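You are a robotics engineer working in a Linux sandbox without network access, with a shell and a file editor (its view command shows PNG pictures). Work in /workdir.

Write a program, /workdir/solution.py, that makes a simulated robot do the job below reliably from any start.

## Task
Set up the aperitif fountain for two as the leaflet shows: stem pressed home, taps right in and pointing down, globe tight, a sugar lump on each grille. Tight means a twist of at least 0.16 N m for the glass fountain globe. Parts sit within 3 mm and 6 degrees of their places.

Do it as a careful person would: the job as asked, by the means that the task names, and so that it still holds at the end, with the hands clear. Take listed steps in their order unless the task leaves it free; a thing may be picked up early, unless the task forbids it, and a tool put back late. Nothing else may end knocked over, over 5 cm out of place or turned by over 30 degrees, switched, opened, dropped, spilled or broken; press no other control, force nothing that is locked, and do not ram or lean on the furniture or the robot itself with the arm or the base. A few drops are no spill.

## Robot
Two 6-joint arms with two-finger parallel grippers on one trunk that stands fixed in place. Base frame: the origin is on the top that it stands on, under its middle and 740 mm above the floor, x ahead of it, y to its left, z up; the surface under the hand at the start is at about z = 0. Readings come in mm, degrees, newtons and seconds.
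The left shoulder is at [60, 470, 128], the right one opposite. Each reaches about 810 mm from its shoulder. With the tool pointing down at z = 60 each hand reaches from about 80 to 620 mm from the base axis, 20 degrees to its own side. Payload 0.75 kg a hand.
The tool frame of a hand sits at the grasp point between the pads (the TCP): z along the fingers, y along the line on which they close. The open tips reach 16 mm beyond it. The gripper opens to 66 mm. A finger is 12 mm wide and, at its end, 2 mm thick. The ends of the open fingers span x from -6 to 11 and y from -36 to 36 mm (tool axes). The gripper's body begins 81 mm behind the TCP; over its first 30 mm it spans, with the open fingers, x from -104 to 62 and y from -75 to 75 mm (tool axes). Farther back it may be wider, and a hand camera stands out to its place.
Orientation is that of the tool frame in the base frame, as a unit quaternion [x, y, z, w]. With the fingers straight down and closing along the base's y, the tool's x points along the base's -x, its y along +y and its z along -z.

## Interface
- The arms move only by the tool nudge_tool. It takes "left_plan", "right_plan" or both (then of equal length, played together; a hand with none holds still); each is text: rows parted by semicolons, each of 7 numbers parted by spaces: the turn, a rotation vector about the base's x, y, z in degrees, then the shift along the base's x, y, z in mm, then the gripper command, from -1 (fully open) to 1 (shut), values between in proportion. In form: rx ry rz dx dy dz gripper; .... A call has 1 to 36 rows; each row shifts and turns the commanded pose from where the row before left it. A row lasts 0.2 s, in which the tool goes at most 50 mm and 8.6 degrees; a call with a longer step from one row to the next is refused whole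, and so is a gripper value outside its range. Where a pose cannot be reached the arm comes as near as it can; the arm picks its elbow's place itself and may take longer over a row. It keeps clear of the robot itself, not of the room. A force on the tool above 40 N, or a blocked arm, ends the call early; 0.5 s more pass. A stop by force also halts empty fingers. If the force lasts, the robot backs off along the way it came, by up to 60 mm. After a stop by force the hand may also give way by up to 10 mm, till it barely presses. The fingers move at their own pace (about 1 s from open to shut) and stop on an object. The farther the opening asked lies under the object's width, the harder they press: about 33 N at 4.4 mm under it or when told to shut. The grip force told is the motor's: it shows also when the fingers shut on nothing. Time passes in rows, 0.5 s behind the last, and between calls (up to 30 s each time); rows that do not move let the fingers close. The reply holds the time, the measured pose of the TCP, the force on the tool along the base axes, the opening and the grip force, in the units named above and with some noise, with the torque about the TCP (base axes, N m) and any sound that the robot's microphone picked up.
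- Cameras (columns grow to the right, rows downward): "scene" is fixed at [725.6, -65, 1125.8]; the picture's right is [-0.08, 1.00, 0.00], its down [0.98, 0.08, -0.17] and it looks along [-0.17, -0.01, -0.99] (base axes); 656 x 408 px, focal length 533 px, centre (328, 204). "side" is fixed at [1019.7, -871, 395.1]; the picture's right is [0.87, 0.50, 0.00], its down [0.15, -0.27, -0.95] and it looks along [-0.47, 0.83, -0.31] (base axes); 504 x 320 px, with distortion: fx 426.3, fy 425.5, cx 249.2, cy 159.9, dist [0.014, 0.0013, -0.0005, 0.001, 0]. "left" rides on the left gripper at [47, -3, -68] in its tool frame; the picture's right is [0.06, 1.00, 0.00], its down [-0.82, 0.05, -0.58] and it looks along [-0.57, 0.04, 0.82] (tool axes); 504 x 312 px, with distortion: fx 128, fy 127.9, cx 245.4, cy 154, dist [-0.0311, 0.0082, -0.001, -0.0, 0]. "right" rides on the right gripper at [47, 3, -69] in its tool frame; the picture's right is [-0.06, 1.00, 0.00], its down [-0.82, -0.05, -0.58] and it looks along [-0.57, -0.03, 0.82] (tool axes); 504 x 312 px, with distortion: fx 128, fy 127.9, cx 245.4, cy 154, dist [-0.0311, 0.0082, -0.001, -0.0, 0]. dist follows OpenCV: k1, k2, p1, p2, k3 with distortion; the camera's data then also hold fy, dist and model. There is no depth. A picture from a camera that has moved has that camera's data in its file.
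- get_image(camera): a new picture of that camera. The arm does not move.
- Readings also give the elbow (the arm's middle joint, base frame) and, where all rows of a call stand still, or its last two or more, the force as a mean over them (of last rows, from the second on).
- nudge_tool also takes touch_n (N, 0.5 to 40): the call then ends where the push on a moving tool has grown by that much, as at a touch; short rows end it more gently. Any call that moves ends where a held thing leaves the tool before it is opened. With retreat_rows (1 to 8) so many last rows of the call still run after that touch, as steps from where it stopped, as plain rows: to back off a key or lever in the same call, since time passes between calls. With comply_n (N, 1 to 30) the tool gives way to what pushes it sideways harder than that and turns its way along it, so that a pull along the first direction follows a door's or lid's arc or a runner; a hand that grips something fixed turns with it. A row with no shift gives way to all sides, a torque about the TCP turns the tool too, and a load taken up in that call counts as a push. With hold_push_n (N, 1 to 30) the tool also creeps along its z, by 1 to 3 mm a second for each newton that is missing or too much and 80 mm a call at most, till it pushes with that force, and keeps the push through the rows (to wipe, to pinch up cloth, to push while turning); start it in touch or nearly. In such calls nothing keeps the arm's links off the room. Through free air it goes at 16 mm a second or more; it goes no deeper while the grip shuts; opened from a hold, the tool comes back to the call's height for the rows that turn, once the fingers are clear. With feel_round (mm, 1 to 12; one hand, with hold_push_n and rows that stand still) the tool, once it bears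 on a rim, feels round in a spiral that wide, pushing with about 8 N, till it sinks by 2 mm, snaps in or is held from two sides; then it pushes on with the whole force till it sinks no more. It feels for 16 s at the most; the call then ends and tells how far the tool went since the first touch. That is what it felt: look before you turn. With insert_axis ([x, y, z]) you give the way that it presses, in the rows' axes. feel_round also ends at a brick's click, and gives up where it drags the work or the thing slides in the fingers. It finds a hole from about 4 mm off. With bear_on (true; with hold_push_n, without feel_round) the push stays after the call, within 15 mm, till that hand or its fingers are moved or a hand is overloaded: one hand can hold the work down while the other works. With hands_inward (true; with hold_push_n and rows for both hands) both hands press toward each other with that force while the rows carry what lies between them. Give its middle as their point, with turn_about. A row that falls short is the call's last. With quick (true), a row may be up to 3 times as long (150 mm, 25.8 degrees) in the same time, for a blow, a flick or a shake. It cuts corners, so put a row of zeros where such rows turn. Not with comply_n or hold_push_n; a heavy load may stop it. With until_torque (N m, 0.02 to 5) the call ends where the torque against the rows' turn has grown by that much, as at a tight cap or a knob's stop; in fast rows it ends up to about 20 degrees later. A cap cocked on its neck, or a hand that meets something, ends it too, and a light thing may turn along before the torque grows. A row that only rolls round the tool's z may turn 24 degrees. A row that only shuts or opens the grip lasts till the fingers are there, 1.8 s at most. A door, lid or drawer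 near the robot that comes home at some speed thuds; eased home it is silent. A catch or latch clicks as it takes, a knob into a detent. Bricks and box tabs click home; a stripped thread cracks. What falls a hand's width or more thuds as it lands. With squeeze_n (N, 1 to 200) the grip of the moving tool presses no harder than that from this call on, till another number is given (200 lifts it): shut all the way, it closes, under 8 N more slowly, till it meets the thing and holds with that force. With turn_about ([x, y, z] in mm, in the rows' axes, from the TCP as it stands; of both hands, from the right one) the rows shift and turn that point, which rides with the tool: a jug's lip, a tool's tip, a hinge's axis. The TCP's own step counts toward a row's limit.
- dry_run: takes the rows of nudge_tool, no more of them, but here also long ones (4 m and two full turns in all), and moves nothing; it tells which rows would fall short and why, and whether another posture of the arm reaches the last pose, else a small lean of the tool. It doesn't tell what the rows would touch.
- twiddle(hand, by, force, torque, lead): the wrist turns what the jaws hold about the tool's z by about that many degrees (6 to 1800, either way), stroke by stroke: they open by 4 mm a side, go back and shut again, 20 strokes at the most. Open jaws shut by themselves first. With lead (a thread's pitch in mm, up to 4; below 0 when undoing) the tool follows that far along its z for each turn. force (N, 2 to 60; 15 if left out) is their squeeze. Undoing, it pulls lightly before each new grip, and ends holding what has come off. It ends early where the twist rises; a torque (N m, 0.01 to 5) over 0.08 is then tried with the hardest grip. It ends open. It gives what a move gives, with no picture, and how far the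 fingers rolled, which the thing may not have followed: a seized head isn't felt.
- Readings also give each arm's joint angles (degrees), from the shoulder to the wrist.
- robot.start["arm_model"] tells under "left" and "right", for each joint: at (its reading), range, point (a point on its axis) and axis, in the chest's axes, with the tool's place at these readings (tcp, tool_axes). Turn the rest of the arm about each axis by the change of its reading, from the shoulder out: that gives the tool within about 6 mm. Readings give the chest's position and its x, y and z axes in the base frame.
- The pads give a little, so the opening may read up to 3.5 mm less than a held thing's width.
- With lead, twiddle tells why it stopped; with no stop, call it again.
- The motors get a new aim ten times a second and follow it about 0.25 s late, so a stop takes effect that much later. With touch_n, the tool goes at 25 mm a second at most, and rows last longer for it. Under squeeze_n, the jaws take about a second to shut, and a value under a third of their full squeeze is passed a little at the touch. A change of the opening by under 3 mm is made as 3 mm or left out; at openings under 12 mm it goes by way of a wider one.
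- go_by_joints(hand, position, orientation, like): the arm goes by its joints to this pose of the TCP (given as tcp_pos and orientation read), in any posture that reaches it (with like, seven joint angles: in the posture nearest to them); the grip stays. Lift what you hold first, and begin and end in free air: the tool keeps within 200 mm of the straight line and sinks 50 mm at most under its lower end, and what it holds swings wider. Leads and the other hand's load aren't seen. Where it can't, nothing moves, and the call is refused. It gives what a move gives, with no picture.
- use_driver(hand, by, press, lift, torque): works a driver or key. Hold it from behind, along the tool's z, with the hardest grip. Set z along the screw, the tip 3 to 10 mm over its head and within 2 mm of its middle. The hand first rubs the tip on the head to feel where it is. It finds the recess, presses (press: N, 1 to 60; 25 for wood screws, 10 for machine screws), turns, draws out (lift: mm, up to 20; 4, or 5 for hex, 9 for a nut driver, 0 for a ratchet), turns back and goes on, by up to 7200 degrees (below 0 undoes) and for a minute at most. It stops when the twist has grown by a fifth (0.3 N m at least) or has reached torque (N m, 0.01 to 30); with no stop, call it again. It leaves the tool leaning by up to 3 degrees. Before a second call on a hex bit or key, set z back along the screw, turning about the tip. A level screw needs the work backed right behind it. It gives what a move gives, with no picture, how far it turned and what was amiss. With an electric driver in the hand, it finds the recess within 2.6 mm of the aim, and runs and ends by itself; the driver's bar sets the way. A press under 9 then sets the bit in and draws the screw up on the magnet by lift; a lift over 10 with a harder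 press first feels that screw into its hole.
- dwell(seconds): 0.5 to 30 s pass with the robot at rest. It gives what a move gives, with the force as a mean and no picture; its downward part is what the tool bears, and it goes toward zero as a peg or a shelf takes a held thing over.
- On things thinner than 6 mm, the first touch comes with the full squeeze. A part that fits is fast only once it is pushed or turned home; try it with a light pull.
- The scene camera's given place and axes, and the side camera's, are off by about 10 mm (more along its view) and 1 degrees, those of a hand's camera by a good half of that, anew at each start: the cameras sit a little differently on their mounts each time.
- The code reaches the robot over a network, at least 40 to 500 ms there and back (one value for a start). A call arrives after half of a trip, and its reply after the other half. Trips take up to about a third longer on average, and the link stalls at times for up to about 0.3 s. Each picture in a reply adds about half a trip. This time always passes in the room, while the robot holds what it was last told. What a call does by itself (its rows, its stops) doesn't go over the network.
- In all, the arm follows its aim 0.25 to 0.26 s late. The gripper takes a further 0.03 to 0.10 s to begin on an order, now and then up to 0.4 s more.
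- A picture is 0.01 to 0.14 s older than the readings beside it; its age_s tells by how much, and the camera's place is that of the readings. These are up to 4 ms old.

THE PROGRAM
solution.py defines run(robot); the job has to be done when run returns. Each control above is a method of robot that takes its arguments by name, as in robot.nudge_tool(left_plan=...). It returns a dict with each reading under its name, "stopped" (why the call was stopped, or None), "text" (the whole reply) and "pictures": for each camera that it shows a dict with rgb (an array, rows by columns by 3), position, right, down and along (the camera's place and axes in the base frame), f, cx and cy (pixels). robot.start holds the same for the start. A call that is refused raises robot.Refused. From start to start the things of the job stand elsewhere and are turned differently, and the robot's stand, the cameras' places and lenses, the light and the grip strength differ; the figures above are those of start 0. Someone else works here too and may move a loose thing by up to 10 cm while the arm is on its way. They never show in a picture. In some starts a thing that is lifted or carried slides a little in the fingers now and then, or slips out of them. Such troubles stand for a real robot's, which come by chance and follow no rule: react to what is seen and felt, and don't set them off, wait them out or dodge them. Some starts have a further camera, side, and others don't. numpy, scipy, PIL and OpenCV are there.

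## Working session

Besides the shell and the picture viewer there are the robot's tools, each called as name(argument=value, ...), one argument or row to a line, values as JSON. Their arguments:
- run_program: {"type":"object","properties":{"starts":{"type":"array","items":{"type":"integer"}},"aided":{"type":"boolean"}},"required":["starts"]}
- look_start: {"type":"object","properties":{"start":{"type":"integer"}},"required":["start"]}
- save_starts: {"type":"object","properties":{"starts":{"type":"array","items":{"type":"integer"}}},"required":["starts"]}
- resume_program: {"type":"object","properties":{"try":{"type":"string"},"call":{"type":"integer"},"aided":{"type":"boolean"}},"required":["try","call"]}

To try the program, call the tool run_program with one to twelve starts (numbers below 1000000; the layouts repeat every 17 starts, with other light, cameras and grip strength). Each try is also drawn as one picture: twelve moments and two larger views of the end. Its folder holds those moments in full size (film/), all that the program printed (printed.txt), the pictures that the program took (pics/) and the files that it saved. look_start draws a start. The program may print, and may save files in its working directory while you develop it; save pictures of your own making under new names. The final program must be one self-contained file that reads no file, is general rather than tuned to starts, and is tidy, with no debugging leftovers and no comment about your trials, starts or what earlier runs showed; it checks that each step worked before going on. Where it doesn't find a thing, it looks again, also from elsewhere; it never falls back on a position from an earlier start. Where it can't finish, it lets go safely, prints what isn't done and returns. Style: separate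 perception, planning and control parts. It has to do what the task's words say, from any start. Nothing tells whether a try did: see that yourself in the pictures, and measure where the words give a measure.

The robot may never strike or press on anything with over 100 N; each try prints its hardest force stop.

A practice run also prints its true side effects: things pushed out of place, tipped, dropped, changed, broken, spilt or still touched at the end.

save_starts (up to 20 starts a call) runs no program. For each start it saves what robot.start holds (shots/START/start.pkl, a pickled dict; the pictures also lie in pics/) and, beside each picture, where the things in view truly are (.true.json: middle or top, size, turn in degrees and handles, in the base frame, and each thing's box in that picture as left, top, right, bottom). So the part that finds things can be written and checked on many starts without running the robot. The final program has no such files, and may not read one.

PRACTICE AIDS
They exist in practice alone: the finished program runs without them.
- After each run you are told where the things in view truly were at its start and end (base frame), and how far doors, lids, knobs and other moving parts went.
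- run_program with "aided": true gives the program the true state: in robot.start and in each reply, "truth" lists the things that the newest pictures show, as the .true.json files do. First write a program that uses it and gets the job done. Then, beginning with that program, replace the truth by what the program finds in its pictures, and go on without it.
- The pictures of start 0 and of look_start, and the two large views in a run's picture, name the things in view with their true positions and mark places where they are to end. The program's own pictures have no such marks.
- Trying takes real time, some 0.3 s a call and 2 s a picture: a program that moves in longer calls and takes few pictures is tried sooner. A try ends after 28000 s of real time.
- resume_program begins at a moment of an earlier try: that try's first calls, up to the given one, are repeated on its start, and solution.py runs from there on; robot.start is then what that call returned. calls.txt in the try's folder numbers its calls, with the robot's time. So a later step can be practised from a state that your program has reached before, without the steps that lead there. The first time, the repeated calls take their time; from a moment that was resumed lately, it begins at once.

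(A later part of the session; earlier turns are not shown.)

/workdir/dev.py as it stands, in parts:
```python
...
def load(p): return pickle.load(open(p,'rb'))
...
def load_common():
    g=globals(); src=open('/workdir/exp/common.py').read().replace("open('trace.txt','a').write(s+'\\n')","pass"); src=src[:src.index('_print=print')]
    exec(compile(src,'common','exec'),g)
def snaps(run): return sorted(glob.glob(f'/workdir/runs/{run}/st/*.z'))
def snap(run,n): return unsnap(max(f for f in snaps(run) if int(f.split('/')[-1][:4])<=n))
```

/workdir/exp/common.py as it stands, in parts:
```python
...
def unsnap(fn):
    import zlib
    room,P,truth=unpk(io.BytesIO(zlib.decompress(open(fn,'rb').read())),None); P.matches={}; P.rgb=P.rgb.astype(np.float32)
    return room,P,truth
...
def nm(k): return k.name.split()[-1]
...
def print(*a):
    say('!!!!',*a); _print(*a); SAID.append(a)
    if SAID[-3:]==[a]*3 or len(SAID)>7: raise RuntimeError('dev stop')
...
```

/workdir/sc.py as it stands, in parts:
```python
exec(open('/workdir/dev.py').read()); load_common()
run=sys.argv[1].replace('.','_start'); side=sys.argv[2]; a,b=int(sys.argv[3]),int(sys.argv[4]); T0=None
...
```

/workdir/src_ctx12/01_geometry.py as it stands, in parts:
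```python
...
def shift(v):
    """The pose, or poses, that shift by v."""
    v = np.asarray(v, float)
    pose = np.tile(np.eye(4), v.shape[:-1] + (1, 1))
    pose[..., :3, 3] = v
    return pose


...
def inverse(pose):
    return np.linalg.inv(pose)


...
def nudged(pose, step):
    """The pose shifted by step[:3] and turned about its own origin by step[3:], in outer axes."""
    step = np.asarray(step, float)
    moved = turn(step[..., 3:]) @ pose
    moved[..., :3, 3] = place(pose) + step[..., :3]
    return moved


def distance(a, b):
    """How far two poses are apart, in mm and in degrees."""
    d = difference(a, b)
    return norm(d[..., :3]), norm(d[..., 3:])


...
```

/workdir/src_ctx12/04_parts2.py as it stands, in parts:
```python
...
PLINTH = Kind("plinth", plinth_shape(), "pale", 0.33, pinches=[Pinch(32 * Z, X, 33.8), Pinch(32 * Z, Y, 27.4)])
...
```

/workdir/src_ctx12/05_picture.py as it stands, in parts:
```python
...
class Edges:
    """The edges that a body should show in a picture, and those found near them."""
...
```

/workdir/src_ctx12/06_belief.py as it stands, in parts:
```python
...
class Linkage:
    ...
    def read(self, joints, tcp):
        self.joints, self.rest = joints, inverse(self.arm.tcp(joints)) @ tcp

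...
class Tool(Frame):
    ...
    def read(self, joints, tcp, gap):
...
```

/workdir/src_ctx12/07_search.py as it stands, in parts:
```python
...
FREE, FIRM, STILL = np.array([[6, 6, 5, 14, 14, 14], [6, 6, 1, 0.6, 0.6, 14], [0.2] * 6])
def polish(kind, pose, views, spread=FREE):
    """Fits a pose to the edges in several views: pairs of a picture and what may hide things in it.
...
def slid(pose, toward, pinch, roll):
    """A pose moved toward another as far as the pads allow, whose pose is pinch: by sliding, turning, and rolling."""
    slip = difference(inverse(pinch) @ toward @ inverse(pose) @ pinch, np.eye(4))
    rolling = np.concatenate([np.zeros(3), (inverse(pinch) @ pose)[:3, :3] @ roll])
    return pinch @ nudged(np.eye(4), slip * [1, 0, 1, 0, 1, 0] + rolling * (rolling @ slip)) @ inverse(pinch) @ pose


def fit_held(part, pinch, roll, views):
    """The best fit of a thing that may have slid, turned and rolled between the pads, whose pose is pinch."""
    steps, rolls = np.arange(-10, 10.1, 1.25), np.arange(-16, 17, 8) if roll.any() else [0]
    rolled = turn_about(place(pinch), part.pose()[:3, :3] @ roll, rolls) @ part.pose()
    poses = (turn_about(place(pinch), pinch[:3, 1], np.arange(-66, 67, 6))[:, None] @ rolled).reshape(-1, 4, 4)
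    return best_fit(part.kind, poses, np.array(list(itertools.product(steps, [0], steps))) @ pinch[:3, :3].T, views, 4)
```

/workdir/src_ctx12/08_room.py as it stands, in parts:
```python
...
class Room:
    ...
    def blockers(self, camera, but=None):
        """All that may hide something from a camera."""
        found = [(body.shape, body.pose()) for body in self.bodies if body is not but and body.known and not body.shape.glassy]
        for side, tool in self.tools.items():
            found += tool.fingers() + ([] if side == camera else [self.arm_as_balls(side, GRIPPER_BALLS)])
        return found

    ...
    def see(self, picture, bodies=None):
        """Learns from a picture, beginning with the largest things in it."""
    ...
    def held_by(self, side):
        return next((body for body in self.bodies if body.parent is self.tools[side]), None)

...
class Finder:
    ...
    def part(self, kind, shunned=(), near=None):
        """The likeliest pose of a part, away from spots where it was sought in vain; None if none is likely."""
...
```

View /workdir/v/a.jpg

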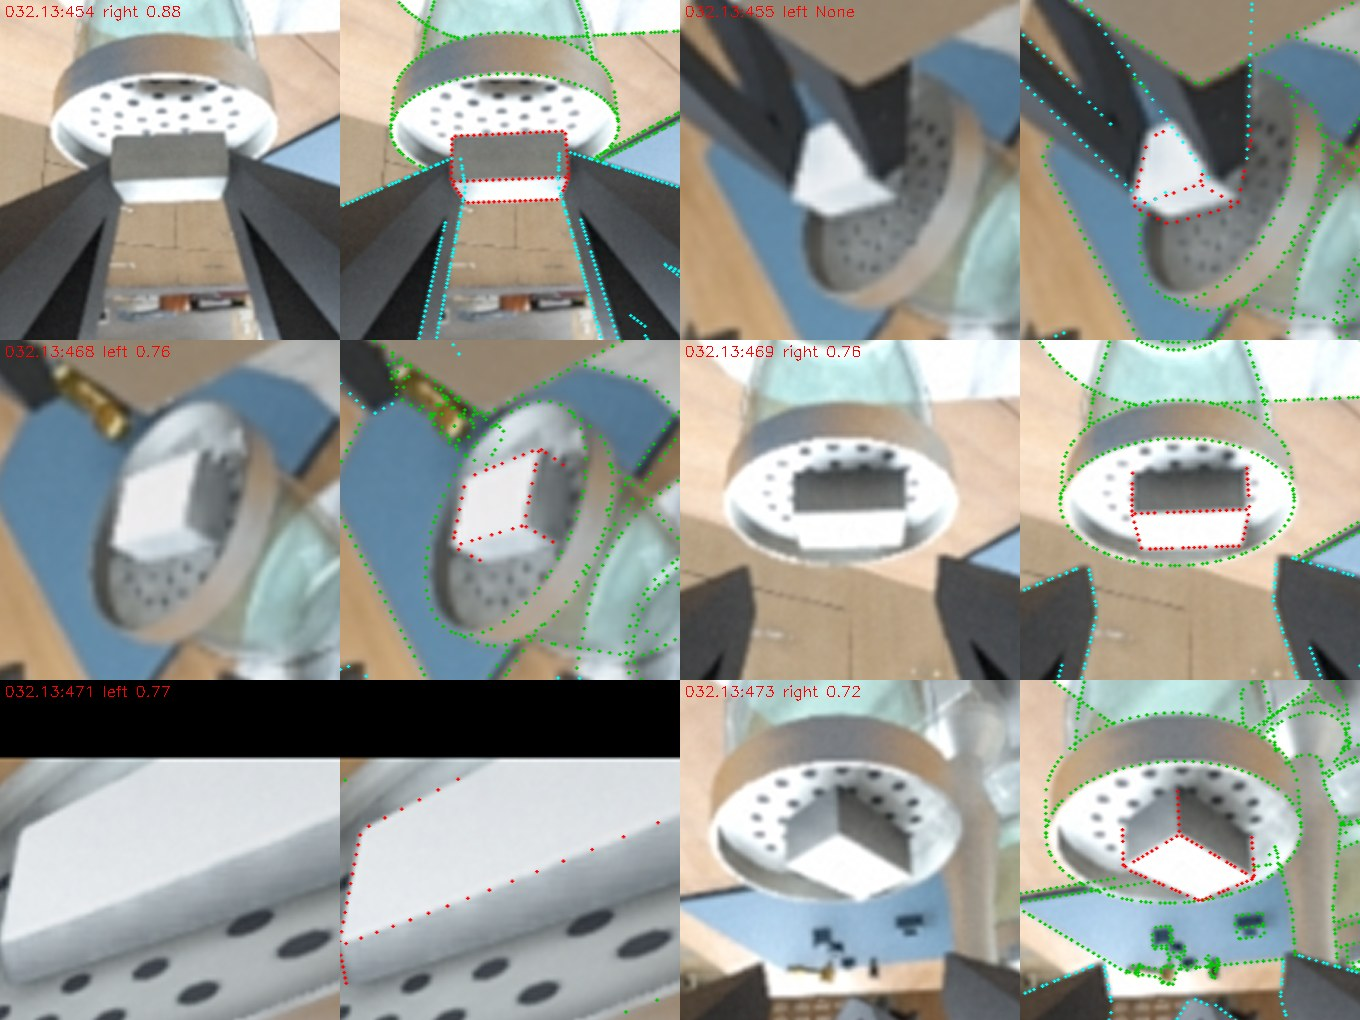

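```bash
cd /workdir; awk '/^lifted 280/{f=1} /^put down 337/{print; f=0} f' runs/032_start13/trace.txt | cut -c1-230 | sed 's/  */ /g' | grep -v "stops so far: ., the hardest at 4. N'\]$" | grep -v "^ look" | head -70
```

```text
lifted 280 lump [ 0.8 0.1 0. -0.5 -1.2 -0.3] 0.83 [585.0, 465.0, 57.0] -32.00 23 est [587.92 460.59 57.06] -31.21 23.06
 travel 281 l q [52. 27. 70. -2. 61. 3.] miss [ 0.5 -0.7 -0.4 0.1 0. 0.1]
!!!! Trouble: the left hand cannot reach that far.
== checkpoint 282 recover
 glide 284 l miss [ 0.3 0.2 1.4 0.1 -0. -0. ] push 0.00 F [ 1.7 -2.2 -0.2] T [0.08 0.05 0.01] gap 17.50 sur [ 0. -1.07 -0.02 0.05 -0.22 -0.02]
 travel 285 l q [ 33. 11. 113. -33. 51. -87.] miss [ 0.7 1.1 0.3 -0.3 -0.2 -0.1]
 glide 287 l miss [-0.3 -0.4 0.1 0. -0.2 -0. ] push 0.00 F [-1.8 1.5 -0.4] T [-0.05 -0.04 -0.04] gap 17.50 sur [ 0.01 0.44 0.07 -0.03 -0.06 0.02]
 glide 288 l miss [-0. -0. 0.2 0.1 -0. 0.1] push 0.00 F [ 0.4 -0.3 1.5] T [0.07 0.1 0.07] gap 17.50 sur [-0.18 0.96 0.2 0.31 -0.21 -0.34]
 glide 289 l miss [ 0.7 -0.7 0.8 0.1 -0.3 -0.1] push 0.00 F [ 0.3 -1.3 1.5] T [ 0.03 0.02 -0.02] gap 17.50 sur [-0.19 0.93 0.37 0.12 -0.15 -0.03]
 glide 290 l miss [-0. -0.6 -0.3 0.1 0.1 -0.1] push 0.00 F [0.4 0. 0.9] T [0.07 0.07 0.02] gap 17.50 sur [-0.16 0.85 0.38 0.21 -0.19 -0.17]
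 glide 291 l miss [ 0.5 0.3 -0.2 0.1 0.1 -0.1] push 0.00 F [ 1. -1. 2.2] T [0.07 0.04 0.04] gap 17.50 sur [-0.05 0.81 0.48 -0.17 -0.19 0.44]
 glide 292 l miss [ 0.5 0.6 1.5 -0. -0.1 0.1] push 0.00 F [ 0.8 -0.3 1.7] T [0.03 0.08 0.07] gap 17.50 sur [ 0.18 1.1 0.4 -0.12 -0.31 0.14]
 glide 293 l miss [0.7 0.5 0.2 0.1 0. 0.2] push 0.00 F [ 0.5 -0.5 2. ] T [0.04 0.05 0.03] gap 17.50 sur [ 0.19 0.9 0.4 -0.06 -0.25 0.13]
 glide 294 l miss [ 1. 0.4 2.1 0.1 -0.2 0.2] push 0.00 F [-0.9 -0.4 6.5] T [0.1 0.11 0.09] gap 17.50 sur [ 0.15 1.11 0.52 0.01 -0.46 0.06]
 pressed 294 left -0.05 push 0.00 
 jaws 296 (26.5,) gap 26.40 grip 0.10
 glide 297 l miss [ 0.3 1.3 -1.6 0.1 -0.1 0.1] push 0.00 F [-0.4 -0.2 -2.6] T [-0.06 -0.08 -0.05] gap 26.40 sur [ 0.24 -1.04 -0.49 0.33 0.38 -0.39]
put down 297 [441.0, 339.0, 53.0] -139.00 47 est [442.06 333.63 15.56] -129.02 89.74
 travel 299 l q [ 0. -20. 100. 0. 90. 0.] miss 
== checkpoint 300 next
 travel 301 l q [16. 32. 76. 3. 88. 16.] miss 
 travel 303 l q [ 46. 25. 102. -51. 76. 99.] miss 
 fit 304 lump True 0.82 [448.0, 344.0, 14.0] -140.00 0 est [449.66 340.78 14.26] 40.06 1.17
 fit 304 key True 0.55 [479.0, 388.0, 23.0] -63.00 0 est [480.14 384.86 21.59] 118.70 11.76
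choose lump left cost 1.69 width 18 tilt 20.06 xup -0.34
 travel 305 l q [ 11. 25. 89. 13. 79. -133.] miss [-0.7 -0.8 0.7 0.1 0.4 0.1]
 glide 307 l miss [ 0.8 -1.2 0.7 -0.1 -0.1 -0.1] push 0.00 F [ 1.3 -0.3 1.1] T [0. 0.02 0. ] gap 33.60 sur [ 0.07 0.29 0.46 0.04 -0.24 -0.23]
 settle 309 l 0.3 [-0.3 -0.1 -0.2 -0.2 -0.1 -0.2]
 glide 310 l miss [-0.9 -0.2 0.3 0.1 -0.1 -0.1] push 0.00 F [0.6 0.9 0.8] T [ 0.03 0.08 -0.04] gap 33.60 sur [0.07 0.49 0.01 0.16 0.04 0.14]
 settle 310 l 0.9 [-0.9 -0.2 0.3 0.1 -0.1 -0.1]
 jaws 311 (0, 8) gap 17.50 grip 7.30
 glide 312 l miss [-0.5 -0.4 -2.3 0.1 0.3 0. ] push 0.00 F [-0.8 0.3 -3.9] T [-0.04 -0.1 0.01] gap 17.50 sur [-0.01 -1.29 -0.29 -0.08 0.14 0.15]
lifted 313 lump [ 0.5 0.1 -0. -0.8 -1.8 -0.4] 0.88 [448.0, 344.0, 57.0] -140.00 0 est [449.27 340.7 57.23] -139.71 1.84
 travel 314 l q [52. 26. 72. -1. 60. 2.] miss [-1.2 1.6 1.3 -0. 0.2 -0.1]
!!!! Trouble: the left hand cannot reach that far.
== checkpoint 315 recover
 glide 317 l miss [-0.5 -0.4 -1.4 -0.2 0.2 -0. ] push 0.00 F [-0.8 1.4 -2.3] T [-0.07 -0.12 0.04] gap 17.50 sur [-0.02 -1.17 -0.58 -0.14 0.32 0.01]
 travel 318 l q [ 31. 6. 119. -31. 42. -108.] miss [ 1.2 0.5 -0.5 0.1 -0.2 -0.1]
 # 322 ['stops so far: 1, the hardest at 42 N', 'stopped in row 19 (left hand): the force on the tool passed its limit at 42 N (the readings are from after the stop); the commanded pose is now the measured one']
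 glide 322 l miss [ 1.9 -5.6 20.1 -1.1 4.9 -1.9] push 0.00 F [1.8 0. 6. ] T [-0.32 0.75 0.14] gap 17.50 sur [-0.01 0.98 0.11 0.16 -0.13 0.06]
 # 323 ['stops so far: 2, the hardest at 42 N', 'stopped in row 20 (left hand): the force on the tool passed its limit at 42 N (the readings are from after the stop); the commanded pose is now the measured one']
 glide 323 l miss [ 0.4 -8.6 16.6 0.6 -0. -2.1] push 0.00 F [1. 1.4 5.9] T [-0.34 1.15 -0.21] gap 17.50 sur [-0.01 0.98 0.11 0.16 -0.14 0.06]
!!!! Trouble: what the left hand pressed jammed or came loose in its fingers.
== checkpoint 323 recover
 travel 326 l q [ 28. 4. 126. 27. 47. -91.] miss [-0.1 -0.8 1.9 -0. -0.4 -0.3]
 glide 328 l miss [-1.8 0.7 -3.3 0.3 0.1 -0. ] push 0.00 F [-0.3 0.9 -0.2] T [-0.02 -0.08 0.03] gap 17.50 sur [ 0.06 0.24 -0.12 0.12 0.17 -0.18]
 glide 329 l miss [-0.1 0.6 -0.3 0.1 0.1 -0.1] push 0.00 F [-1.1 0.8 1.9] T [ 0.07 0.1 -0.05] gap 17.50 sur [-0.07 0.92 -0.39 0.22 -0.19 -0.19]
 glide 330 l miss [ 0.2 0.3 1.4 -0.1 -0.1 0.1] push 0.00 F [1.1 1.6 8.7] T [ 0.07 0.07 -0.05] gap 17.50 sur [ 0.15 1.18 0.39 0.29 -0.22 -0.42]
 glide 331 l miss [ 0.2 0.1 2.4 -0.2 -0.1 0.2] push 0.00 F [-0.4 0.9 10. ] T [-0.02 0.12 -0.11] gap 17.50 sur [ 0.21 1.4 0.26 0.09 -0.28 -0.43]
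 glide 332 l miss [ 0.4 -0.4 1.6 -0.1 -0.1 -0. ] push 1.50 F [-2.9 2.2 9.2] T [ 0.02 0.03 -0.03] gap 17.50 sur [ 0.2 1.18 -0.28 -0.23 -0.27 -0.13]
 glide 333 l miss [ 0.4 -0.7 1.7 -0.2 -0.2 -0.1] push 1.50 F [1. 0.6 8.8] T [ 0.04 0.07 -0.05] gap 17.50 sur [ 0.14 1.19 0.43 -0.04 -0.25 -0.03]
 glide 334 l miss [ 0.4 -0.7 2.5 -0.3 -0.1 -0.1] push 1.50 F [-0.1 0.8 11.2] T [ 0.05 0.04 -0.04] gap 17.50 sur [ 0.14 1.29 0.49 -0.31 -0.41 0.35]
 pressed 334 left 4.08 push 1.50 
 jaws 336 (26.5,) gap 25.70 grip 0.20
 glide 337 l miss [-0.5 0.4 -0.4 -0.1 0.2 0.1] push 0.00 F [-1.7 -0.2 -3.3] T [-0.01 -0.09 0.11] gap 26.40 sur [ 0.02 -0.98 -0.57 -0.41 0.05 0.43]
put down 337 [323.0, 256.0, 32.0] -101.00 2 est [324.75 251.22 3.99] 79.86 0.53
```

```bash
cd /workdir; cat src/09_space.py src/02_arm.py
```

```text
# ======================================================================================
# Planning
# ======================================================================================

class Space:
    """Where one arm is free to go, as the room is believed to be now. Joint angles are the true ones."""

    def __init__(self, room, side, ignored=(), alone=False):
        self.side, self.tool = side, room.tools[side]
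        self.arm = copy.copy(self.tool.parent.arm)
        self.arm.shoulder = apply(self.tool.parent.stand, self.arm.shoulder)
        self.joints = self.tool.parent.joints + self.tool.parent.offsets
        self.load = np.zeros((0, 5))
        self.obstacles = room.clutter + room.suspect
        for body in room.bodies:
            if body.parent is self.tool:
                self.carry(body.kind, body.local)
            elif body not in ignored and body.known:
                self.obstacles.append((body.shape, body.pose()))
        if not alone:
            self.obstacles.append(room.arm_as_balls(OTHER[side], gripper_balls(room.tools[OTHER[side]].gap)))

    def carry(self, kind, pose_in_tool):
        self.load = np.column_stack([apply(pose_in_tool, kind.balls[:, :3]), kind.balls[:, 3:]])

    def postures(self, poses):
        """The joint angles for tool poses, well away from limits and singularities; else NaN."""
        joints = self.arm.solve(poses)[0]
        good = np.all((joints > self.arm.limits[:, 0] + 9) & (joints < self.arm.limits[:, 1] - 9), -1)
        return np.where((good & (joints[..., 2] > 31) & (joints[..., 4] > 17))[..., None], joints, np.nan)

    @staticmethod
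    def strain(joints):
        """A cost that grows toward a stretched elbow, a straight wrist and the ends of the rolls."""
        def under(value, comfortable, span):
            return np.square(np.maximum(comfortable - value, 0) / span)

        rolls = under(-np.abs(joints[..., 3]), -110, 50) + under(-np.abs(joints[..., 5]), -140, 30)
        return np.nan_to_num(under(joints[..., 2], 58, 20) + under(joints[..., 4], 38, 16) + rolls, nan=np.inf)

    def slack(self, joints, gap, loaded=False, most=40.0):
        """How much room the arm has beyond its margins, in each of many postures."""
        flat = np.reshape(joints, (-1, 6))
        result, reached = np.full(len(flat), -np.inf), np.flatnonzero(~np.isnan(flat[:, 0]))
        at_tool = np.vstack([gripper_balls(gap), self.load]) if loaded else gripper_balls(gap)
        for chunk in np.array_split(reached, 1 + len(reached) // 400) if len(reached) else ():
            centres, radii, margins = arm_balls(self.arm, flat[chunk], at_tool)
            keep_off = np.broadcast_to(radii + margins, centres.shape[:-1])
            off_its_base = norm((centres - self.arm.shoulder)[..., :2]) - np.where(np.arange(len(radii))[::-1] < len(at_tool), 90, -np.inf)
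            free = np.minimum(np.minimum(centres[..., 2], off_its_base) - keep_off, most)
            for shape, pose in self.obstacles:
                near = norm(centres - apply(pose, shape.middle)) - shape.radius - keep_off < free
                if near.any():
                    room = shape.clearance(apply(inverse(pose), centres[near])) - keep_off[near]
                    free[near] = np.minimum(free[near], room)
            result[chunk] = free.min(1)
        return result.reshape(np.shape(joints)[:-1])

    def swept(self, poses):
        """The room that the arm takes up in some tool poses, as an obstacle."""
        joints = self.postures(poses)
        centres, radii, margins = arm_balls(self.arm, joints[~np.isnan(joints[:, 0])], gripper_balls(Tool.OPEN))
        return Balls(centres.reshape(-1, 3), np.tile(radii + margins, len(centres))), np.eye(4)

    def _passable(self, starts, ends, gap, wanted):
        """Whether straight joint moves keep clear; wanted gives the slack needed for each TCP place."""
        count = int(np.clip(np.abs(ends - starts).max() / 2.5, 4, 45))
        path = starts + np.linspace(0, 1, count + 1)[1:, None, None] * (ends - starts)
        return np.all(self.slack(path, gap, True, 25) >= wanted(place(self.arm.tcp(path))), 0)

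    def route(self, goal, gap):
        """Postures, straight between which the arm and its load get to the goal; None if there are none."""
        ends = np.array([self.joints, goal])
        places, slacks = place(self.arm.tcp(ends)), self.slack(ends, gap, True) - 2
        random = np.random.default_rng(0)
        for comfort, growth in ((22, 0.25), (9, 0.1)):
            def wanted(tcp):
                return np.minimum(comfort, (slacks + growth * norm(tcp[..., None, :] - places)).min(-1))

            if self._passable(ends[:1], ends[1:], gap, wanted)[0]:
                return [goal]
            for spread in (0.4, 1, 1.6):
                between = ends[0] + random.uniform(0, 1, (60, 1)) * (ends[1] - ends[0])
                vias = between + spread * random.normal([0, -14, 0, 0, 0, 0], [12, 12, 16, 18, 16, 18], (60, 6))
                vias = self.postures(self.arm.tcp(vias))
                vias = vias[self.slack(vias, gap, True) > comfort]
                if not len(vias):
                    continue
                cost = norm((vias[:, None] - ends) * [2, 2, 1.5, 1, 1, 0.7])
                leaving, arriving = (np.flatnonzero(self._passable(end[None], vias, gap, wanted)) for end in ends)
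                pairs = sorted(itertools.product(leaving, arriving),
                               key=lambda p: cost[p[0], 0] + cost[p[1], 1] + 1.5 * norm(vias[p[0]] - vias[p[1]]))
                for a, b in pairs[:12]:
                    if a == b or self._passable(vias[[a]], vias[[b]], gap, wanted)[0]:
                        return [vias[a], vias[b], goal]
        return None

    def views(self, point, reach, keep_off):
        """Postures in which the hand's camera sees a point from that far, and the directions it looks in."""
        tilts = [(0, 0)] + list(itertools.product((18, 34, 50, 66, 80), range(0, 360, 30)))
        turns = np.array([turn(Z, bearing) @ turn(Y, 180 - tilt) @ turn(Z, roll)
                          for tilt, bearing in tilts for roll in range(0, 360, 30)])
        aim = unit([-0.22, 0, 1])
        joints = self.postures(shift(point) @ turns @ shift(-EYE - reach * aim))
        good = self.slack(joints, Tool.OPEN, True) > keep_off
        return joints[good], turns[good, :3, :3] @ aim


def plan_view(room, side, point, reach, earlier=(), keep_off=12, but=None):
    """The best posture to see a point from, and its line of sight, which differs from earlier ones."""
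    space = Space(room, side)
    blockers = [(shape, inverse(at)) for shape, at in room.blockers(side, but)]
    around_it = point + 14 * np.vstack([np.eye(3), -np.eye(3), np.zeros((2, 3))])
    best = (np.inf, None, None)
    for more in range(0, 150, 30):
        if more / 25 > best[0]:
            break
        joints, sights = space.views(point, reach + more, keep_off)
        costs = space.strain(joints) + norm(joints - space.joints) / 200 + more / 25
        costs += angle_between(sights, -Z) / (45 if len(earlier) else 25)
        if but is not None and but.shape.glassy:
            costs += 2 * (angle_between(sights, -Z) > 58)
        for line in earlier:
            costs += 6 * np.square(sights @ unit(line)) ** 2
        for i in np.argsort(costs)[:30]:
            if costs[i] < best[0]:
                eye, near = point - sights[i] * (reach + more), around_it - sights[i] * 24
                hidden = np.any([shape.hides(apply(at, eye), apply(at, near)) for shape, at in blockers], 0)
                best = min(best, (costs[i] + 6 * hidden.mean(), joints[i], sights[i]), key=lambda view: view[0])
    return best[1:]
class Arm:
    """The six joints of one arm: waist, shoulder, elbow, forearm roll, wrist pitch, wrist roll."""

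    def __init__(self, start, hand):
        model = start["arm_model"][hand]
        used = [i for i, axis in enumerate(model["axis"]) if norm(axis) > 0]
        points = np.array(model["point"])[used] + start["chest position"]
        tcp = np.add(model["tcp"], start["chest position"])
        self.hand = hand
        self.sense = np.sign(model["axis"][0][2])
        self.limits = np.array(model["range"])[used]
        self.shoulder = points[1]
        self.upper, self.fore = norm(points[2] - points[1]), norm(points[4] - points[2])
        self.tool = norm(tcp - points[4])
        self.bend = angle_between(points[2] - points[1], Z) - model["at"][used[1]]

    def links(self, q):
        """The poses of the six links, each on its joint's axis, and of the TCP."""
        q = np.moveaxis(np.asarray(q, float), -1, 0)
        waist = shift(self.shoulder) @ turn(Z, self.sense * q[0])
        upper = waist @ turn(Y, q[1] + self.bend)
        elbow = upper @ shift(Z * self.upper) @ turn(Y, q[2] - self.bend)
        fore = elbow @ shift(Z * self.fore) @ turn(Z, self.sense * q[3])
        wrist = fore @ turn(Y, q[4])
        hand = wrist @ turn(Z, self.sense * q[5])
        return waist, upper, elbow, fore, wrist, hand, hand @ shift(Z * self.tool)

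    def tcp(self, q):
        return self.links(q)[-1]

    def joint_twists(self, q):
        """The motion of space for one degree of each joint, as columns."""
        axes = (self.sense * Z, Y, Y, self.sense * Z, Y, self.sense * Z)
        spins = np.array([link[:3, :3] @ axis for link, axis in zip(self.links(q), axes)])
        origins = np.array([place(link) for link in self.links(q)[:6]])
        return np.hstack([np.cross(origins, spins), spins]).T * RAD

    def solve(self, poses):
        """Both postures (wrist bent down, wrist bent up) for each pose; NaN where there is none."""
        wrist = place(poses) - poses[..., :3, 2] * self.tool - self.shoulder
        span = norm(wrist)
        reached = span < self.upper + self.fore
        slope = angle_between(wrist, Z)

        def corner(near, far):
            return np.arccos(np.clip((near ** 2 + span ** 2 - far ** 2) / (2 * near * span), -1, 1)) / RAD

        waist = heading(wrist)
        shoulder = slope - corner(self.upper, self.fore) - self.bend
        forearm = slope + corner(self.fore, self.upper)
        m = np.swapaxes(turn(Z, waist) @ turn(Y, forearm), -1, -2) @ poses
        postures = []
        for side in (1, -1):
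            pitch = side * np.arccos(np.clip(m[..., 2, 2], -1, 1)) / RAD
            roll = np.arctan2(side * m[..., 1, 2], side * m[..., 0, 2]) / RAD
            spin = np.arctan2(side * m[..., 2, 1], -side * m[..., 2, 0]) / RAD
            q = np.stack([self.sense * waist, shoulder, forearm - shoulder,
                          self.sense * roll, pitch, self.sense * spin], -1)
            inside = reached & np.all((q > self.limits[:, 0]) & (q < self.limits[:, 1]), -1)
            postures.append(np.where(inside[..., None], q, np.nan))
        return np.stack(postures)

    def nearest(self, poses, like):
        """For each pose the posture that is nearest to like."""
        both = self.solve(poses)
        apart = np.nan_to_num(np.abs(both - like).sum(-1), nan=np.inf)
        return np.where((apart[0] <= apart[1])[..., None], both[0], both[1])
```

```bash
cd /workdir; grep "^  look \(280\|282\|286\|313\|315\|319\|327\|354\)" runs/032_start13/trace.txt | cut -c1-200; cat src/07_search.py src/07_search2.py; python3 zz.py lump 45 032.13:280 032.13:282 032.13:286 032.13:313 032.13:315 032.13:319
```

```text
  look 280 left board:0.62 board:0.58 plinth:0.61 stem:0.58 tap:0.64 lump:0.83 key:0.50 (0.8s)
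  look 282 left board:0.78 board:0.57 plinth:0.71 grille:0.46 grille:0.38 stem:0.48 globe:0.19 glass:0.05 glass:0.69 lump:0.63 (0.9s)
  look 286 left board:0.74 plinth:0.60 tap:0.80 lump:0.52 key:0.41 (0.8s)
  look 313 left board:0.68 board:0.76 plinth:0.47 lump:0.88 key:0.57 (0.8s)
  look 315 left board:0.69 board:0.62 plinth:0.69 grille:0.41 grille:0.37 stem:0.47 globe:0.27 glass:0.11 glass:0.64 lump:0.60 (1.1s)
  look 319 left board:0.69 plinth:0.44 tap:0.79 glass:0.09 lump:0.51 key:0.44 (0.9s)
  look 327 left board:0.69 lump:0.84 (0.8s)
  look 354 left board:0.71 board:0.61 plinth:0.67 grille:0.50 grille:0.36 stem:0.51 globe:0.24 glass:0.07 glass:0.67 lump:0.58 (0.9s)


def lying_poses(kind, step, ups=None):
    """Ways in which a thing can lie with its middle over the origin, on the plane z = 0."""
    poses = []
    for up in ups or kind.ups:
        upright = inverse(frame(np.zeros(3), up, X if abs(unit(up)[0]) < 0.7 else Z)) @ shift(-kind.shape.middle)
        upright = shift(-Z * apply(upright, kind.shape.hull)[:, 2].min()) @ upright
        same = angle_between(kind.alike[:, :3, :3] @ up, up) < 1
        poses.extend(turn(Z, np.arange(0, 360 / same.sum(), step if same.sum() < 5 else 360)) @ upright)
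    return poses


def fitness(edges, pixels, spread):
    """How well edges at those pixels agree with the picture's edges and with what stands out in it."""
    picture, rim = edges.picture, edges.contours
    inner, outer = (sample(picture.standout, pixels[..., rim, :] + s * edges.normals[rim]) for s in (-1.5, 2))
    return edges.layer.respond(pixels, edges.normals, spread).mean(-1) + (inner - outer).sum(-1) / max(rim.sum(), 1)


# How far a fit may stray from its first pose.
FREE, FIRM, STILL = np.array([[6, 6, 5, 14, 14, 14], [6, 6, 1, 0.6, 0.6, 14], [0.2] * 6])


def polish(kind, pose, views, spread=FREE):
    """Fits a pose to the edges in several views: pairs of a picture and what may hide things in it.

    Gives the pose, the share of edges that match, and a score to compare fits by.
    """
    middle, first = shift(kind.shape.middle), pose
    prior = np.diag(spread ** -2)
    for reach, width in ((6, 3), (4, 2), (3, 1.2), (2, 0.8)):
        seen = [Edges(picture, kind.shape, pose, blockers) for picture, blockers in views]
        seen = [edges.search(reach) for edges in seen if edges.count > 5]
        for _ in range(2):
            information, pull, steps = prior, -prior @ difference(pose @ middle, first @ middle), twists(pose @ middle)
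            for more, further in (edges.information(pose, width) for edges in seen):
                information, pull = information + steps.T @ more @ steps, pull + steps.T @ further
            pose = nudged(pose @ middle, np.linalg.solve(information, pull)) @ inverse(middle)
    if not seen:
        return pose, 0, 0
    shares = unit([edges.count for edges in seen]) ** 2
    match = shares @ [edges.match(pose) for edges in seen]
    score = shares @ [fitness(edges, edges.picture.project(apply(pose, edges.local)), 0) for edges in seen]
    return pose, match, match + score / 2


def best_fit(kind, poses, shifts, views, count=8, spread=FREE):
    """The best fit of a thing that is near one of some poses, shifted by one of some shifts."""
    guesses = []
    for pose in poses:
        scores = np.zeros(len(shifts))
        for picture, blockers in views:
            edges = Edges(picture, kind.shape, pose, blockers, spacing=3)
            if edges.count > 5:
                scores += fitness(edges, picture.project(apply(pose, edges.local) + shifts[:, None]), 1)
        guesses.append((scores.max(), shift(shifts[scores.argmax()]) @ pose))
    chosen = []
    for _, pose in sorted(guesses, key=lambda guess: -guess[0]):
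        if len(chosen) < count and all(distance(pose @ kind.alike, other)[1].min() > 20 for other in chosen):
            chosen.append(pose)
    return max((polish(kind, pose, views, spread) for pose in chosen), key=lambda fit: fit[2])


def fit_lying(kind, spot, views, reach, tumbled=False):
    """The best fit of a thing near a spot: lying firmly on it, unless a leaning or raised pose is clearly better."""
    def fit(ups, heights, count, spread):
        poses = shift(spot) @ lying_poses(kind, 8 if kind.shape.radius > 60 else 15, ups)
        steps = np.arange(-reach, reach + 1, 3)
        return best_fit(kind, poses, np.array(list(itertools.product(steps, steps, heights))), views, count, spread)

    firm, free = fit(kind.rests, [0], 4, FIRM), fit(kind.ups, [0, 4, 9], 8, FREE)
    best = firm if firm[2] > free[2] - 0.04 else free
    if tumbled and best[1] < kind.least_match + 0.15:
        anyhow = fit(kind.leanings, [0, 6], 12, FREE)
        best = best if best[2] > anyhow[2] - 0.06 else anyhow
    return best


def tinge(kind, pose, views):
    """How much of a thing's own colour there is just inside its contour."""
    hues = []
    for picture, blockers in views:
        edges = Edges(picture, kind.shape, pose, blockers)
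        hues.extend(sample(picture.hues[kind.colour], edges.pixels - 2 * edges.normals)[edges.contours] if edges.count else [])
    return np.mean(hues or 0)


def slid(pose, toward, pinch, roll):
    """A pose moved toward another as far as the pads allow, whose pose is pinch: by sliding, turning, and rolling."""
    slip = difference(inverse(pinch) @ toward @ inverse(pose) @ pinch, np.eye(4))
    rolling = np.concatenate([np.zeros(3), (inverse(pinch) @ pose)[:3, :3] @ roll])
    return pinch @ nudged(np.eye(4), slip * [1, 0, 1, 0, 1, 0] + rolling * (rolling @ slip)) @ inverse(pinch) @ pose


def fit_held(part, pinch, roll, views):
    """The best fit of a thing that may have slid, turned and rolled between the pads, whose pose is pinch."""
    steps, rolls = np.arange(-10, 10.1, 1.25), np.arange(-16, 17, 8) if roll.any() else [0]
    rolled = turn_about(place(pinch), part.pose()[:3, :3] @ roll, rolls) @ part.pose()
    poses = (turn_about(place(pinch), pinch[:3, 1], np.arange(-66, 67, 6))[:, None] @ rolled).reshape(-1, 4, 4)
    return best_fit(part.kind, poses, np.array(list(itertools.product(steps, [0], steps))) @ pinch[:3, :3].T, views, 4)


CELL = 3.0
GRID = np.stack(np.meshgrid(np.arange(-90, 810, CELL), np.arange(-720, 720, CELL), 0, indexing="ij"), -1)[:, :, 0]


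def from_above(picture, image, height):
    """An image in a picture's pixels as seen from straight above, at some height; zero out of view."""
    pixels = picture.project(GRID + height * Z)
    return sample(image.astype(np.float32), pixels) * picture.inside(pixels, 1)


def stencil(shape, pose, line):
    """A filter that responds to a shape's outline as seen along a line, and not to what is round it."""
    halo = 2 + int(shape.radius / 40)
    half = int(shape.radius * norm(line / line[2]) / CELL) + halo + 2
    inside = np.zeros((2 * half + 1,) * 2, np.uint8)
    for corners in shape.corners:
        points = (corners - shape.middle) @ pose[:3, :3].T
        cells = (points - points[:, 2:] * line / line[2])[:, 1::-1] / CELL + half
        cv2.fillConvexPoly(inside, cv2.convexHull((cells * 16).round().astype(np.int32)), 1, shift=4)
    ring = cv2.dilate(inside, disc(halo + 1)) - cv2.dilate(inside, disc(1))
    return (inside / inside.sum() - ring / ring.sum()).astype(np.float32) / 2


def likely_poses(kind, picture, evidence, allowed, poses=None, line=-Z):
    """The few places where a thing's outline best fits evidence from -1 to 1, as scores and poses."""
    poses = poses or lying_poses(kind, min(20, 700 / kind.shape.radius))
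    heights = [round(apply(pose, kind.shape.middle)[2]) + 4 for pose in poses]
    charts = {height: from_above(picture, evidence, height) for height in set(heights)}
    best, which = np.zeros(allowed.shape, np.float32), np.zeros(allowed.shape, int)
    for i, (pose, height) in enumerate(zip(poses, heights)):
        scores = cv2.filter2D(charts[height], -1, stencil(kind.shape, pose, line), borderType=cv2.BORDER_CONSTANT)
        which[scores > best] = i
        best = np.maximum(best, scores)
    best *= allowed
    found = []
    while len(found) < 4 and best.max() > 0.1:
        cell = np.unravel_index(best.argmax(), best.shape)
        found.append((best[cell], shift(GRID[cell]) @ poses[which[cell]]))
        best[norm(GRID - GRID[cell]) < kind.shape.radius + 8] = 0
    return found
```

View /workdir/v/a.jpg

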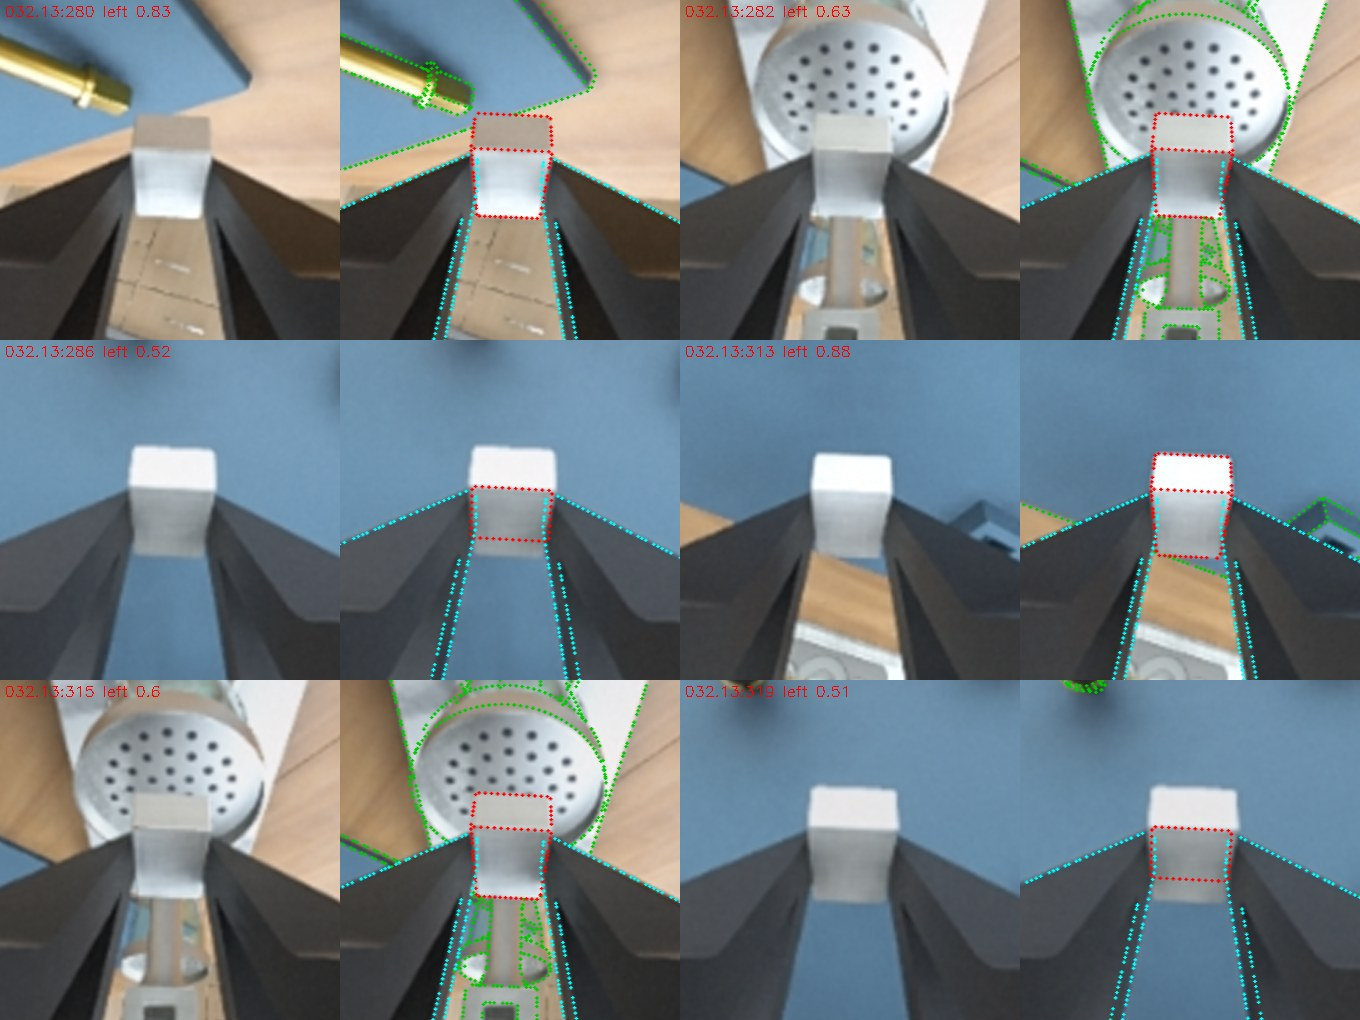

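```bash
cd /workdir; cat dev.py | head -60; cat > rf.py <<'EOF'
# refit statistics on saved pictures with a held part
exec(open('/workdir/dev.py').read()); load_common()
import glob
rng=np.random.default_rng(0)
out=[]
for run in sys.argv[1:]:
    run=run.replace('.','_start')
    last={}
    for fn in sorted(glob.glob(f'runs/{run}/st/*.z')):
        if 'scene' in fn: continue
        room,P,T=unsnap(fn); part=room.held_by(P.camera)
        if part is None or part.kind is PLINTH: continue
        n=int(fn.split('/')[-1][:4]); key=(P.camera,part.slot.start)
        last[key]=last.get(key,0)+1
        if last[key]>3: continue
        tool=room.tools[P.camera]; room.see(P); P.pose=room.cameras[P.camera].pose()
        pinch=tool.pose()@shift([2,0,5])
        views=[(P,room.blockers(P.camera,part))]
        def cnt(pose): return Edges(P,part.shape,pose,views[0][1]).count
        true=part.pose(); row=[]
        for name,(ang,mm) in dict(none=(0,0),small=(8,4),big=(30,4)).items():
            a=rng.uniform(0,6.28); start=pinch@nudged(np.eye(4),np.array([mm*np.cos(a),0,mm*np.sin(a),0,ang*rng.choice([-1,1]),0]))@inverse(pinch)@true
            part.local=inverse(tool.pose())@start
            _,m0,s0=polish(part.kind,start,views,STILL); pose,m,s=fit_held(part,pinch,np.zeros(3),views)
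            pose=slid(start,pose,pinch,np.zeros(3)); d=distance(pose@shift(part.shape.middle),true@shift(part.shape.middle)); e=distance(pose,start)[1]
            out.append((run,n,nm(part.kind),name,m0,s0,cnt(start),m,s,cnt(pose),float(d[0]),float(d[1]),float(e)))
pickle.dump(out,open('/tmp/rf_%s.pkl'%sys.argv[1],'wb'))
EOF
export OMP_NUM_THREADS=1; (time python3 rf.py 032.13 032.8 032.10) > /tmp/a.txt 2>&1 & (python3 rf.py 032.11 030.4 030.6) > /tmp/b.txt 2>&1; wait; tail -n 5 /tmp/a.txt /tmp/b.txt
```

```text
import glob,pickle,sys,time,json,os
for _f in sorted(glob.glob('/workdir/src/[0-9][0-9]_*.py')): exec(compile(open(_f).read(),_f,'exec'))
np.set_printoptions(precision=2,suppress=True,linewidth=200)
def load(p): return pickle.load(open(p,'rb'))
def start_of(s): return load(f'/workdir/shots/{s}/start.pkl')
def sheet(tiles,cols,fn='/workdir/v/a.jpg'):
    tiles=list(tiles)
    while len(tiles)%cols: tiles.append(tiles[0]*0)
    cv2.imwrite(fn,np.vstack([np.hstack(tiles[i:i+cols]) for i in range(0,len(tiles),cols)]),[1,88])
def zoom(P,uv,half,size,marks=(),gamma=0.85,label=''):
    size=np.broadcast_to(size,2); k=size[0]/(2*half); M=np.array([[k,0,size[0]/2-uv[0]*k],[0,k,size[1]/2-uv[1]*k]])
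    im=cv2.warpAffine(P.rgb[...,::-1],M,tuple(int(s) for s in size),flags=cv2.INTER_CUBIC)
    im=np.ascontiguousarray((255*(np.clip(im,0,255)/255.)**gamma).astype(np.uint8))
    for pts,col in marks:
        for p in np.asarray(pts).reshape(-1,2)@M[:,:2].T+M[:,2]:
            if np.all(np.abs(p)<5000): cv2.circle(im,(int(p[0]*16),int(p[1]*16)),18,col,-1,cv2.LINE_AA,4)
    cv2.putText(im,str(label),(4,16),0,0.5,(0,0,255),1)
    return im
def tcp_read(r,h):
    T=shift(r[h+'_tcp_pos']); T[:3,:3]=Rotation.from_quat(r[h+'_orientation']).as_matrix(); return T
def load_common():
    g=globals(); src=open('/workdir/exp/common.py').read().replace("open('trace.txt','a').write(s+'\\n')","pass"); src=src[:src.index('_print=print')]
    exec(compile(src,'common','exec'),g)
def snaps(run): return sorted(glob.glob(f'/workdir/runs/{run}/st/*.z'))
def snap(run,n): return unsnap(max(f for f in snaps(run) if int(f.split('/')[-1][:4])<=n))
==> /tmp/a.txt <==

real	1m3.730s
user	1m2.451s
sys	0m0.487s

==> /tmp/b.txt <==
```

```bash
cd /workdir; cat > rg.py <<'EOF'
import pickle,glob,numpy as np
R=[r for f in glob.glob('/tmp/rf_*.pkl') for r in pickle.load(open(f,'rb'))]
print(len(R))
def rule(r,k):
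    run,n,kind,name,m0,s0,c0,m,s,c,d,a,e=r
    if k==0: return s>s0+0.06
    if k==1: return s*c>(s0+0.06)*c0
    if k==2: return s*min(1,c/c0)>s0+0.06
    if k==3: return s>s0+0.06+e/200
    if k==4: return s*min(1,c/c0)**.5>s0+0.06+e/300
for kind in sorted({r[2] for r in R}):
    for name in('none','small','big'):
        rows=[r for r in R if r[2]==kind and r[3]==name]; good=[r for r in rows if r[10]<3 and r[11]<7]; bad=[r for r in rows if r not in good]
        print(kind,name,'n',len(rows),'found right',len(good),' accepted right/wrong:',*['%d/%d'%(sum(rule(r,k) for r in good),sum(rule(r,k) for r in bad)) for k in range(5)])
for r in R:
    if r[3]=='none' and rule(r,0) and not(r[10]<3 and r[11]<7): print(*[round(x,2) if isinstance(x,float) else x for x in r])
EOF
python3 rg.py
```

```text
504
glass none n 36 found right 30  accepted right/wrong: 0/0 0/0 0/0 0/0 0/0
glass small n 36 found right 30  accepted right/wrong: 30/6 30/6 30/6 30/6 30/6
glass big n 36 found right 29  accepted right/wrong: 29/7 29/6 29/6 29/5 29/5
globe none n 6 found right 5  accepted right/wrong: 0/0 0/0 0/0 0/0 0/0
globe small n 6 found right 4  accepted right/wrong: 4/2 4/2 4/2 4/2 4/2
globe big n 6 found right 6  accepted right/wrong: 6/0 6/0 6/0 6/0 6/0
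grille none n 36 found right 18  accepted right/wrong: 7/6 6/9 6/6 7/3 6/5
grille small n 36 found right 18  accepted right/wrong: 18/16 18/17 18/16 18/15 18/15
grille big n 36 found right 19  accepted right/wrong: 19/17 19/17 19/17 19/16 19/16
key none n 15 found right 12  accepted right/wrong: 2/1 2/2 1/1 2/0 1/0
key small n 15 found right 12  accepted right/wrong: 12/2 10/2 10/2 12/2 11/2
key big n 15 found right 12  accepted right/wrong: 12/3 12/3 12/3 12/3 12/3
lump none n 33 found right 27  accepted right/wrong: 1/2 1/1 1/1 1/1 1/1
lump small n 33 found right 28  accepted right/wrong: 28/5 28/4 28/4 28/5 28/5
lump big n 33 found right 27  accepted right/wrong: 27/5 27/4 27/4 27/5 27/4
stem none n 18 found right 17  accepted right/wrong: 0/1 0/1 0/1 0/1 0/1
stem small n 18 found right 16  accepted right/wrong: 16/2 16/2 16/2 16/2 16/2
stem big n 18 found right 17  accepted right/wrong: 17/1 17/1 17/1 17/1 17/1
tap none n 24 found right 20  accepted right/wrong: 1/1 0/1 0/1 1/0 0/0
tap small n 24 found right 22  accepted right/wrong: 22/2 21/2 21/2 22/2 22/2
tap big n 24 found right 20  accepted right/wrong: 20/4 20/4 20/4 20/4 20/4
032_start13 43 stem none 0.4 0.57 260 0.6 0.86 246 6.15 5.58 5.58
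032_start13 235 grille none 0.82 1.41 120 0.87 1.61 122 2.85 7.36 7.36
032_start13 282 lump none 0.62 0.9 72 0.68 1.0 40 6.13 42.73 42.73
032_start13 286 lump none 0.52 0.81 40 0.87 1.55 72 6.67 41.73 41.73
032_start10 218 grille none 0.71 1.19 122 0.78 1.26 122 0.31 10.87 10.87
032_start10 390 tap none 0.57 0.95 166 0.59 1.02 170 3.16 4.0 4.0
032_start11 575 key none 0.44 0.84 111 0.49 0.91 117 1.81 7.76 7.76
030_start4 203 grille none 0.77 1.38 119 0.93 1.7 122 3.03 4.07 4.07
030_start4 207 grille none 0.68 1.1 119 0.8 1.27 118 1.97 15.95 15.95
030_start4 211 grille none 0.76 1.22 116 0.82 1.32 118 2.09 11.64 11.64
030_start6 231 grille none 0.78 1.32 111 0.87 1.4 116 3.9 3.11 3.11
```

```bash
cd /workdir; python3 zz.py lump 45 032.8:287 032.8:291 032.8:307 032.13:476 032.13:478 032.13:487; awk '/^CONFIRM 473/{f=1} /^lifted 515/{print; f=0} f' runs/032_start13/trace.txt | cut -c1-200 | sed 's/  */ /g' | grep -v "stops so far: ., the hardest at 4. N'\]$" | head -32
```

```text
CONFIRM 473 lump False [-2.4 -1.3 0.1 0.5 0.4 -0.2] [498.0, -71.0, 110.0] -50.00 0 plinth [455.0, -19.0, 19.0] -49.00
== checkpoint 473 next
 travel 474 l q [ -0. -20. 100. 0. 90. -0.] miss 
 travel 475 r q [43. 18. 89. -3. 33. 5.] miss [-0.1 1.2 0.7 0.2 -0.1 0.3]
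 look 476 right board:0.63 board:0.86 plinth:0.64 grille:0.60 grille:0.56 stem:0.58 glass:0.27 glass:0.35 lump:0.75 lump:0.79 (0.8s)
 glide 477 r miss [-0.3 0.6 0.6 -0.2 -0.2 -0.3] push 0.00 F [-3.2 -2.9 -1.8] T [ 0.04 -0.04 -0.03] gap 41.50 sur [-0.07 0.39 -0.01 0.48 -0.36 -0.49]
 look 478 right board:0.59 board:0.91 plinth:0.64 grille:0.58 grille:0.59 stem:0.59 glass:0.26 glass:0.25 lump:0.87 lump:0.70 (0.9s)
 settle 478 r 0.6 [-0.5 0.3 0.5 0. -0. -0.1]
 glide 479 r miss [ 0.1 0.7 6.1 0.1 -0.4 0.1] push 0.00 F [-3.7 -2.5 -0.7] T [ 0.02 -0.09 0.03] gap 41.50 sur [-0.13 0.69 0.09 0.11 -0.51 0.08]
 settle 482 r 6.0 [ 1. 0.7 5.7 0.7 -0.5 -0.2]
 jaws 483 (np.int64(42),) gap 41.80 grip 0.20
 glide 484 r miss [ 0.3 0.2 -3.3 -0.5 0.3 -0. ] push 0.00 F [ 3.1 4.2 -0.4] T [ 0.06 -0.07 0.02] gap 41.50 sur [ 0.09 -1.57 0.58 0.31 -0.17 -0.27]
!!!! Trouble: the fingers did not get hold of the sugar lump as planned.
== checkpoint 484 recover
 travel 487 r q [ 0. -20. 100. -0. 90. -0.] miss 
 look 488 scene board:0.79 board:0.74 plinth:0.78 grille:0.54 grille:0.48 stem:0.45 globe:0.65 tap:0.58 tap:0.59 (0.9s)
== checkpoint 488 next
 travel 489 r q [43. 19. 89. -4. 33. 6.] miss [-0.4 -0.8 -5.2 -0.7 0.3 0.1]
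 look 490 right board:0.57 board:0.85 plinth:0.65 grille:0.64 grille:0.51 stem:0.59 glass:0.25 glass:0.34 lump:0.73 lump:0.78 (0.8s)
 glide 491 r miss [ 0.2 -1.7 -3.3 -0.2 0.3 -0.3] push 0.00 F [-2.5 -2.4 -1.1] T [ 0. -0.01 -0.02] gap 41.50 sur [-0.05 0.33 -0.38 0.12 -0.08 0.01]
 look 492 right board:0.59 board:0.91 plinth:0.62 grille:0.65 grille:0.60 stem:0.61 glass:0.23 glass:0.20 lump:0.76 lump:0.66 (0.8s)
 settle 493 r 0.9 [ 0.8 -0.5 -0.1 -0.3 0.1 0.1]
 glide 494 r miss [-0.8 2. 6.1 0.6 -0.3 -0.1] push 0.00 F [-4.3 -4.3 2.3] T [ 0.25 -0.04 0.11] gap 41.50 sur [-0.12 0.75 -0.09 0.12 -0.14 -0.17]
 settle 497 r 5.8 [ 0.2 1.8 4.8 2.5 -2. 0.1]
 jaws 498 (np.int64(42),) gap 42.00 grip 0.90
 glide 499 r miss [-0.4 -1.3 -4.3 -0.4 0.2 -0. ] push 0.00 F [2.8 2.5 0.5] T [ 0.04 -0.07 0.05] gap 41.50 sur [ 0.12 -1.37 -0.02 0.35 0.36 -0.05]
!!!! Trouble: the fingers did not get hold of the sugar lump as planned.
== checkpoint 499 recover
 travel 502 r q [ -0. -20. 100. -0. 90. -0.] miss 
 look 503 scene board:0.78 board:0.75 plinth:0.78 grille:0.49 grille:0.46 stem:0.43 globe:0.71 tap:0.56 tap:0.63 (0.8s)
== checkpoint 503 next
 travel 504 r q [43. 19. 90. -5. 33. 9.] miss [-1.6 -0.5 -6. -0.8 0.3 0. ]
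```

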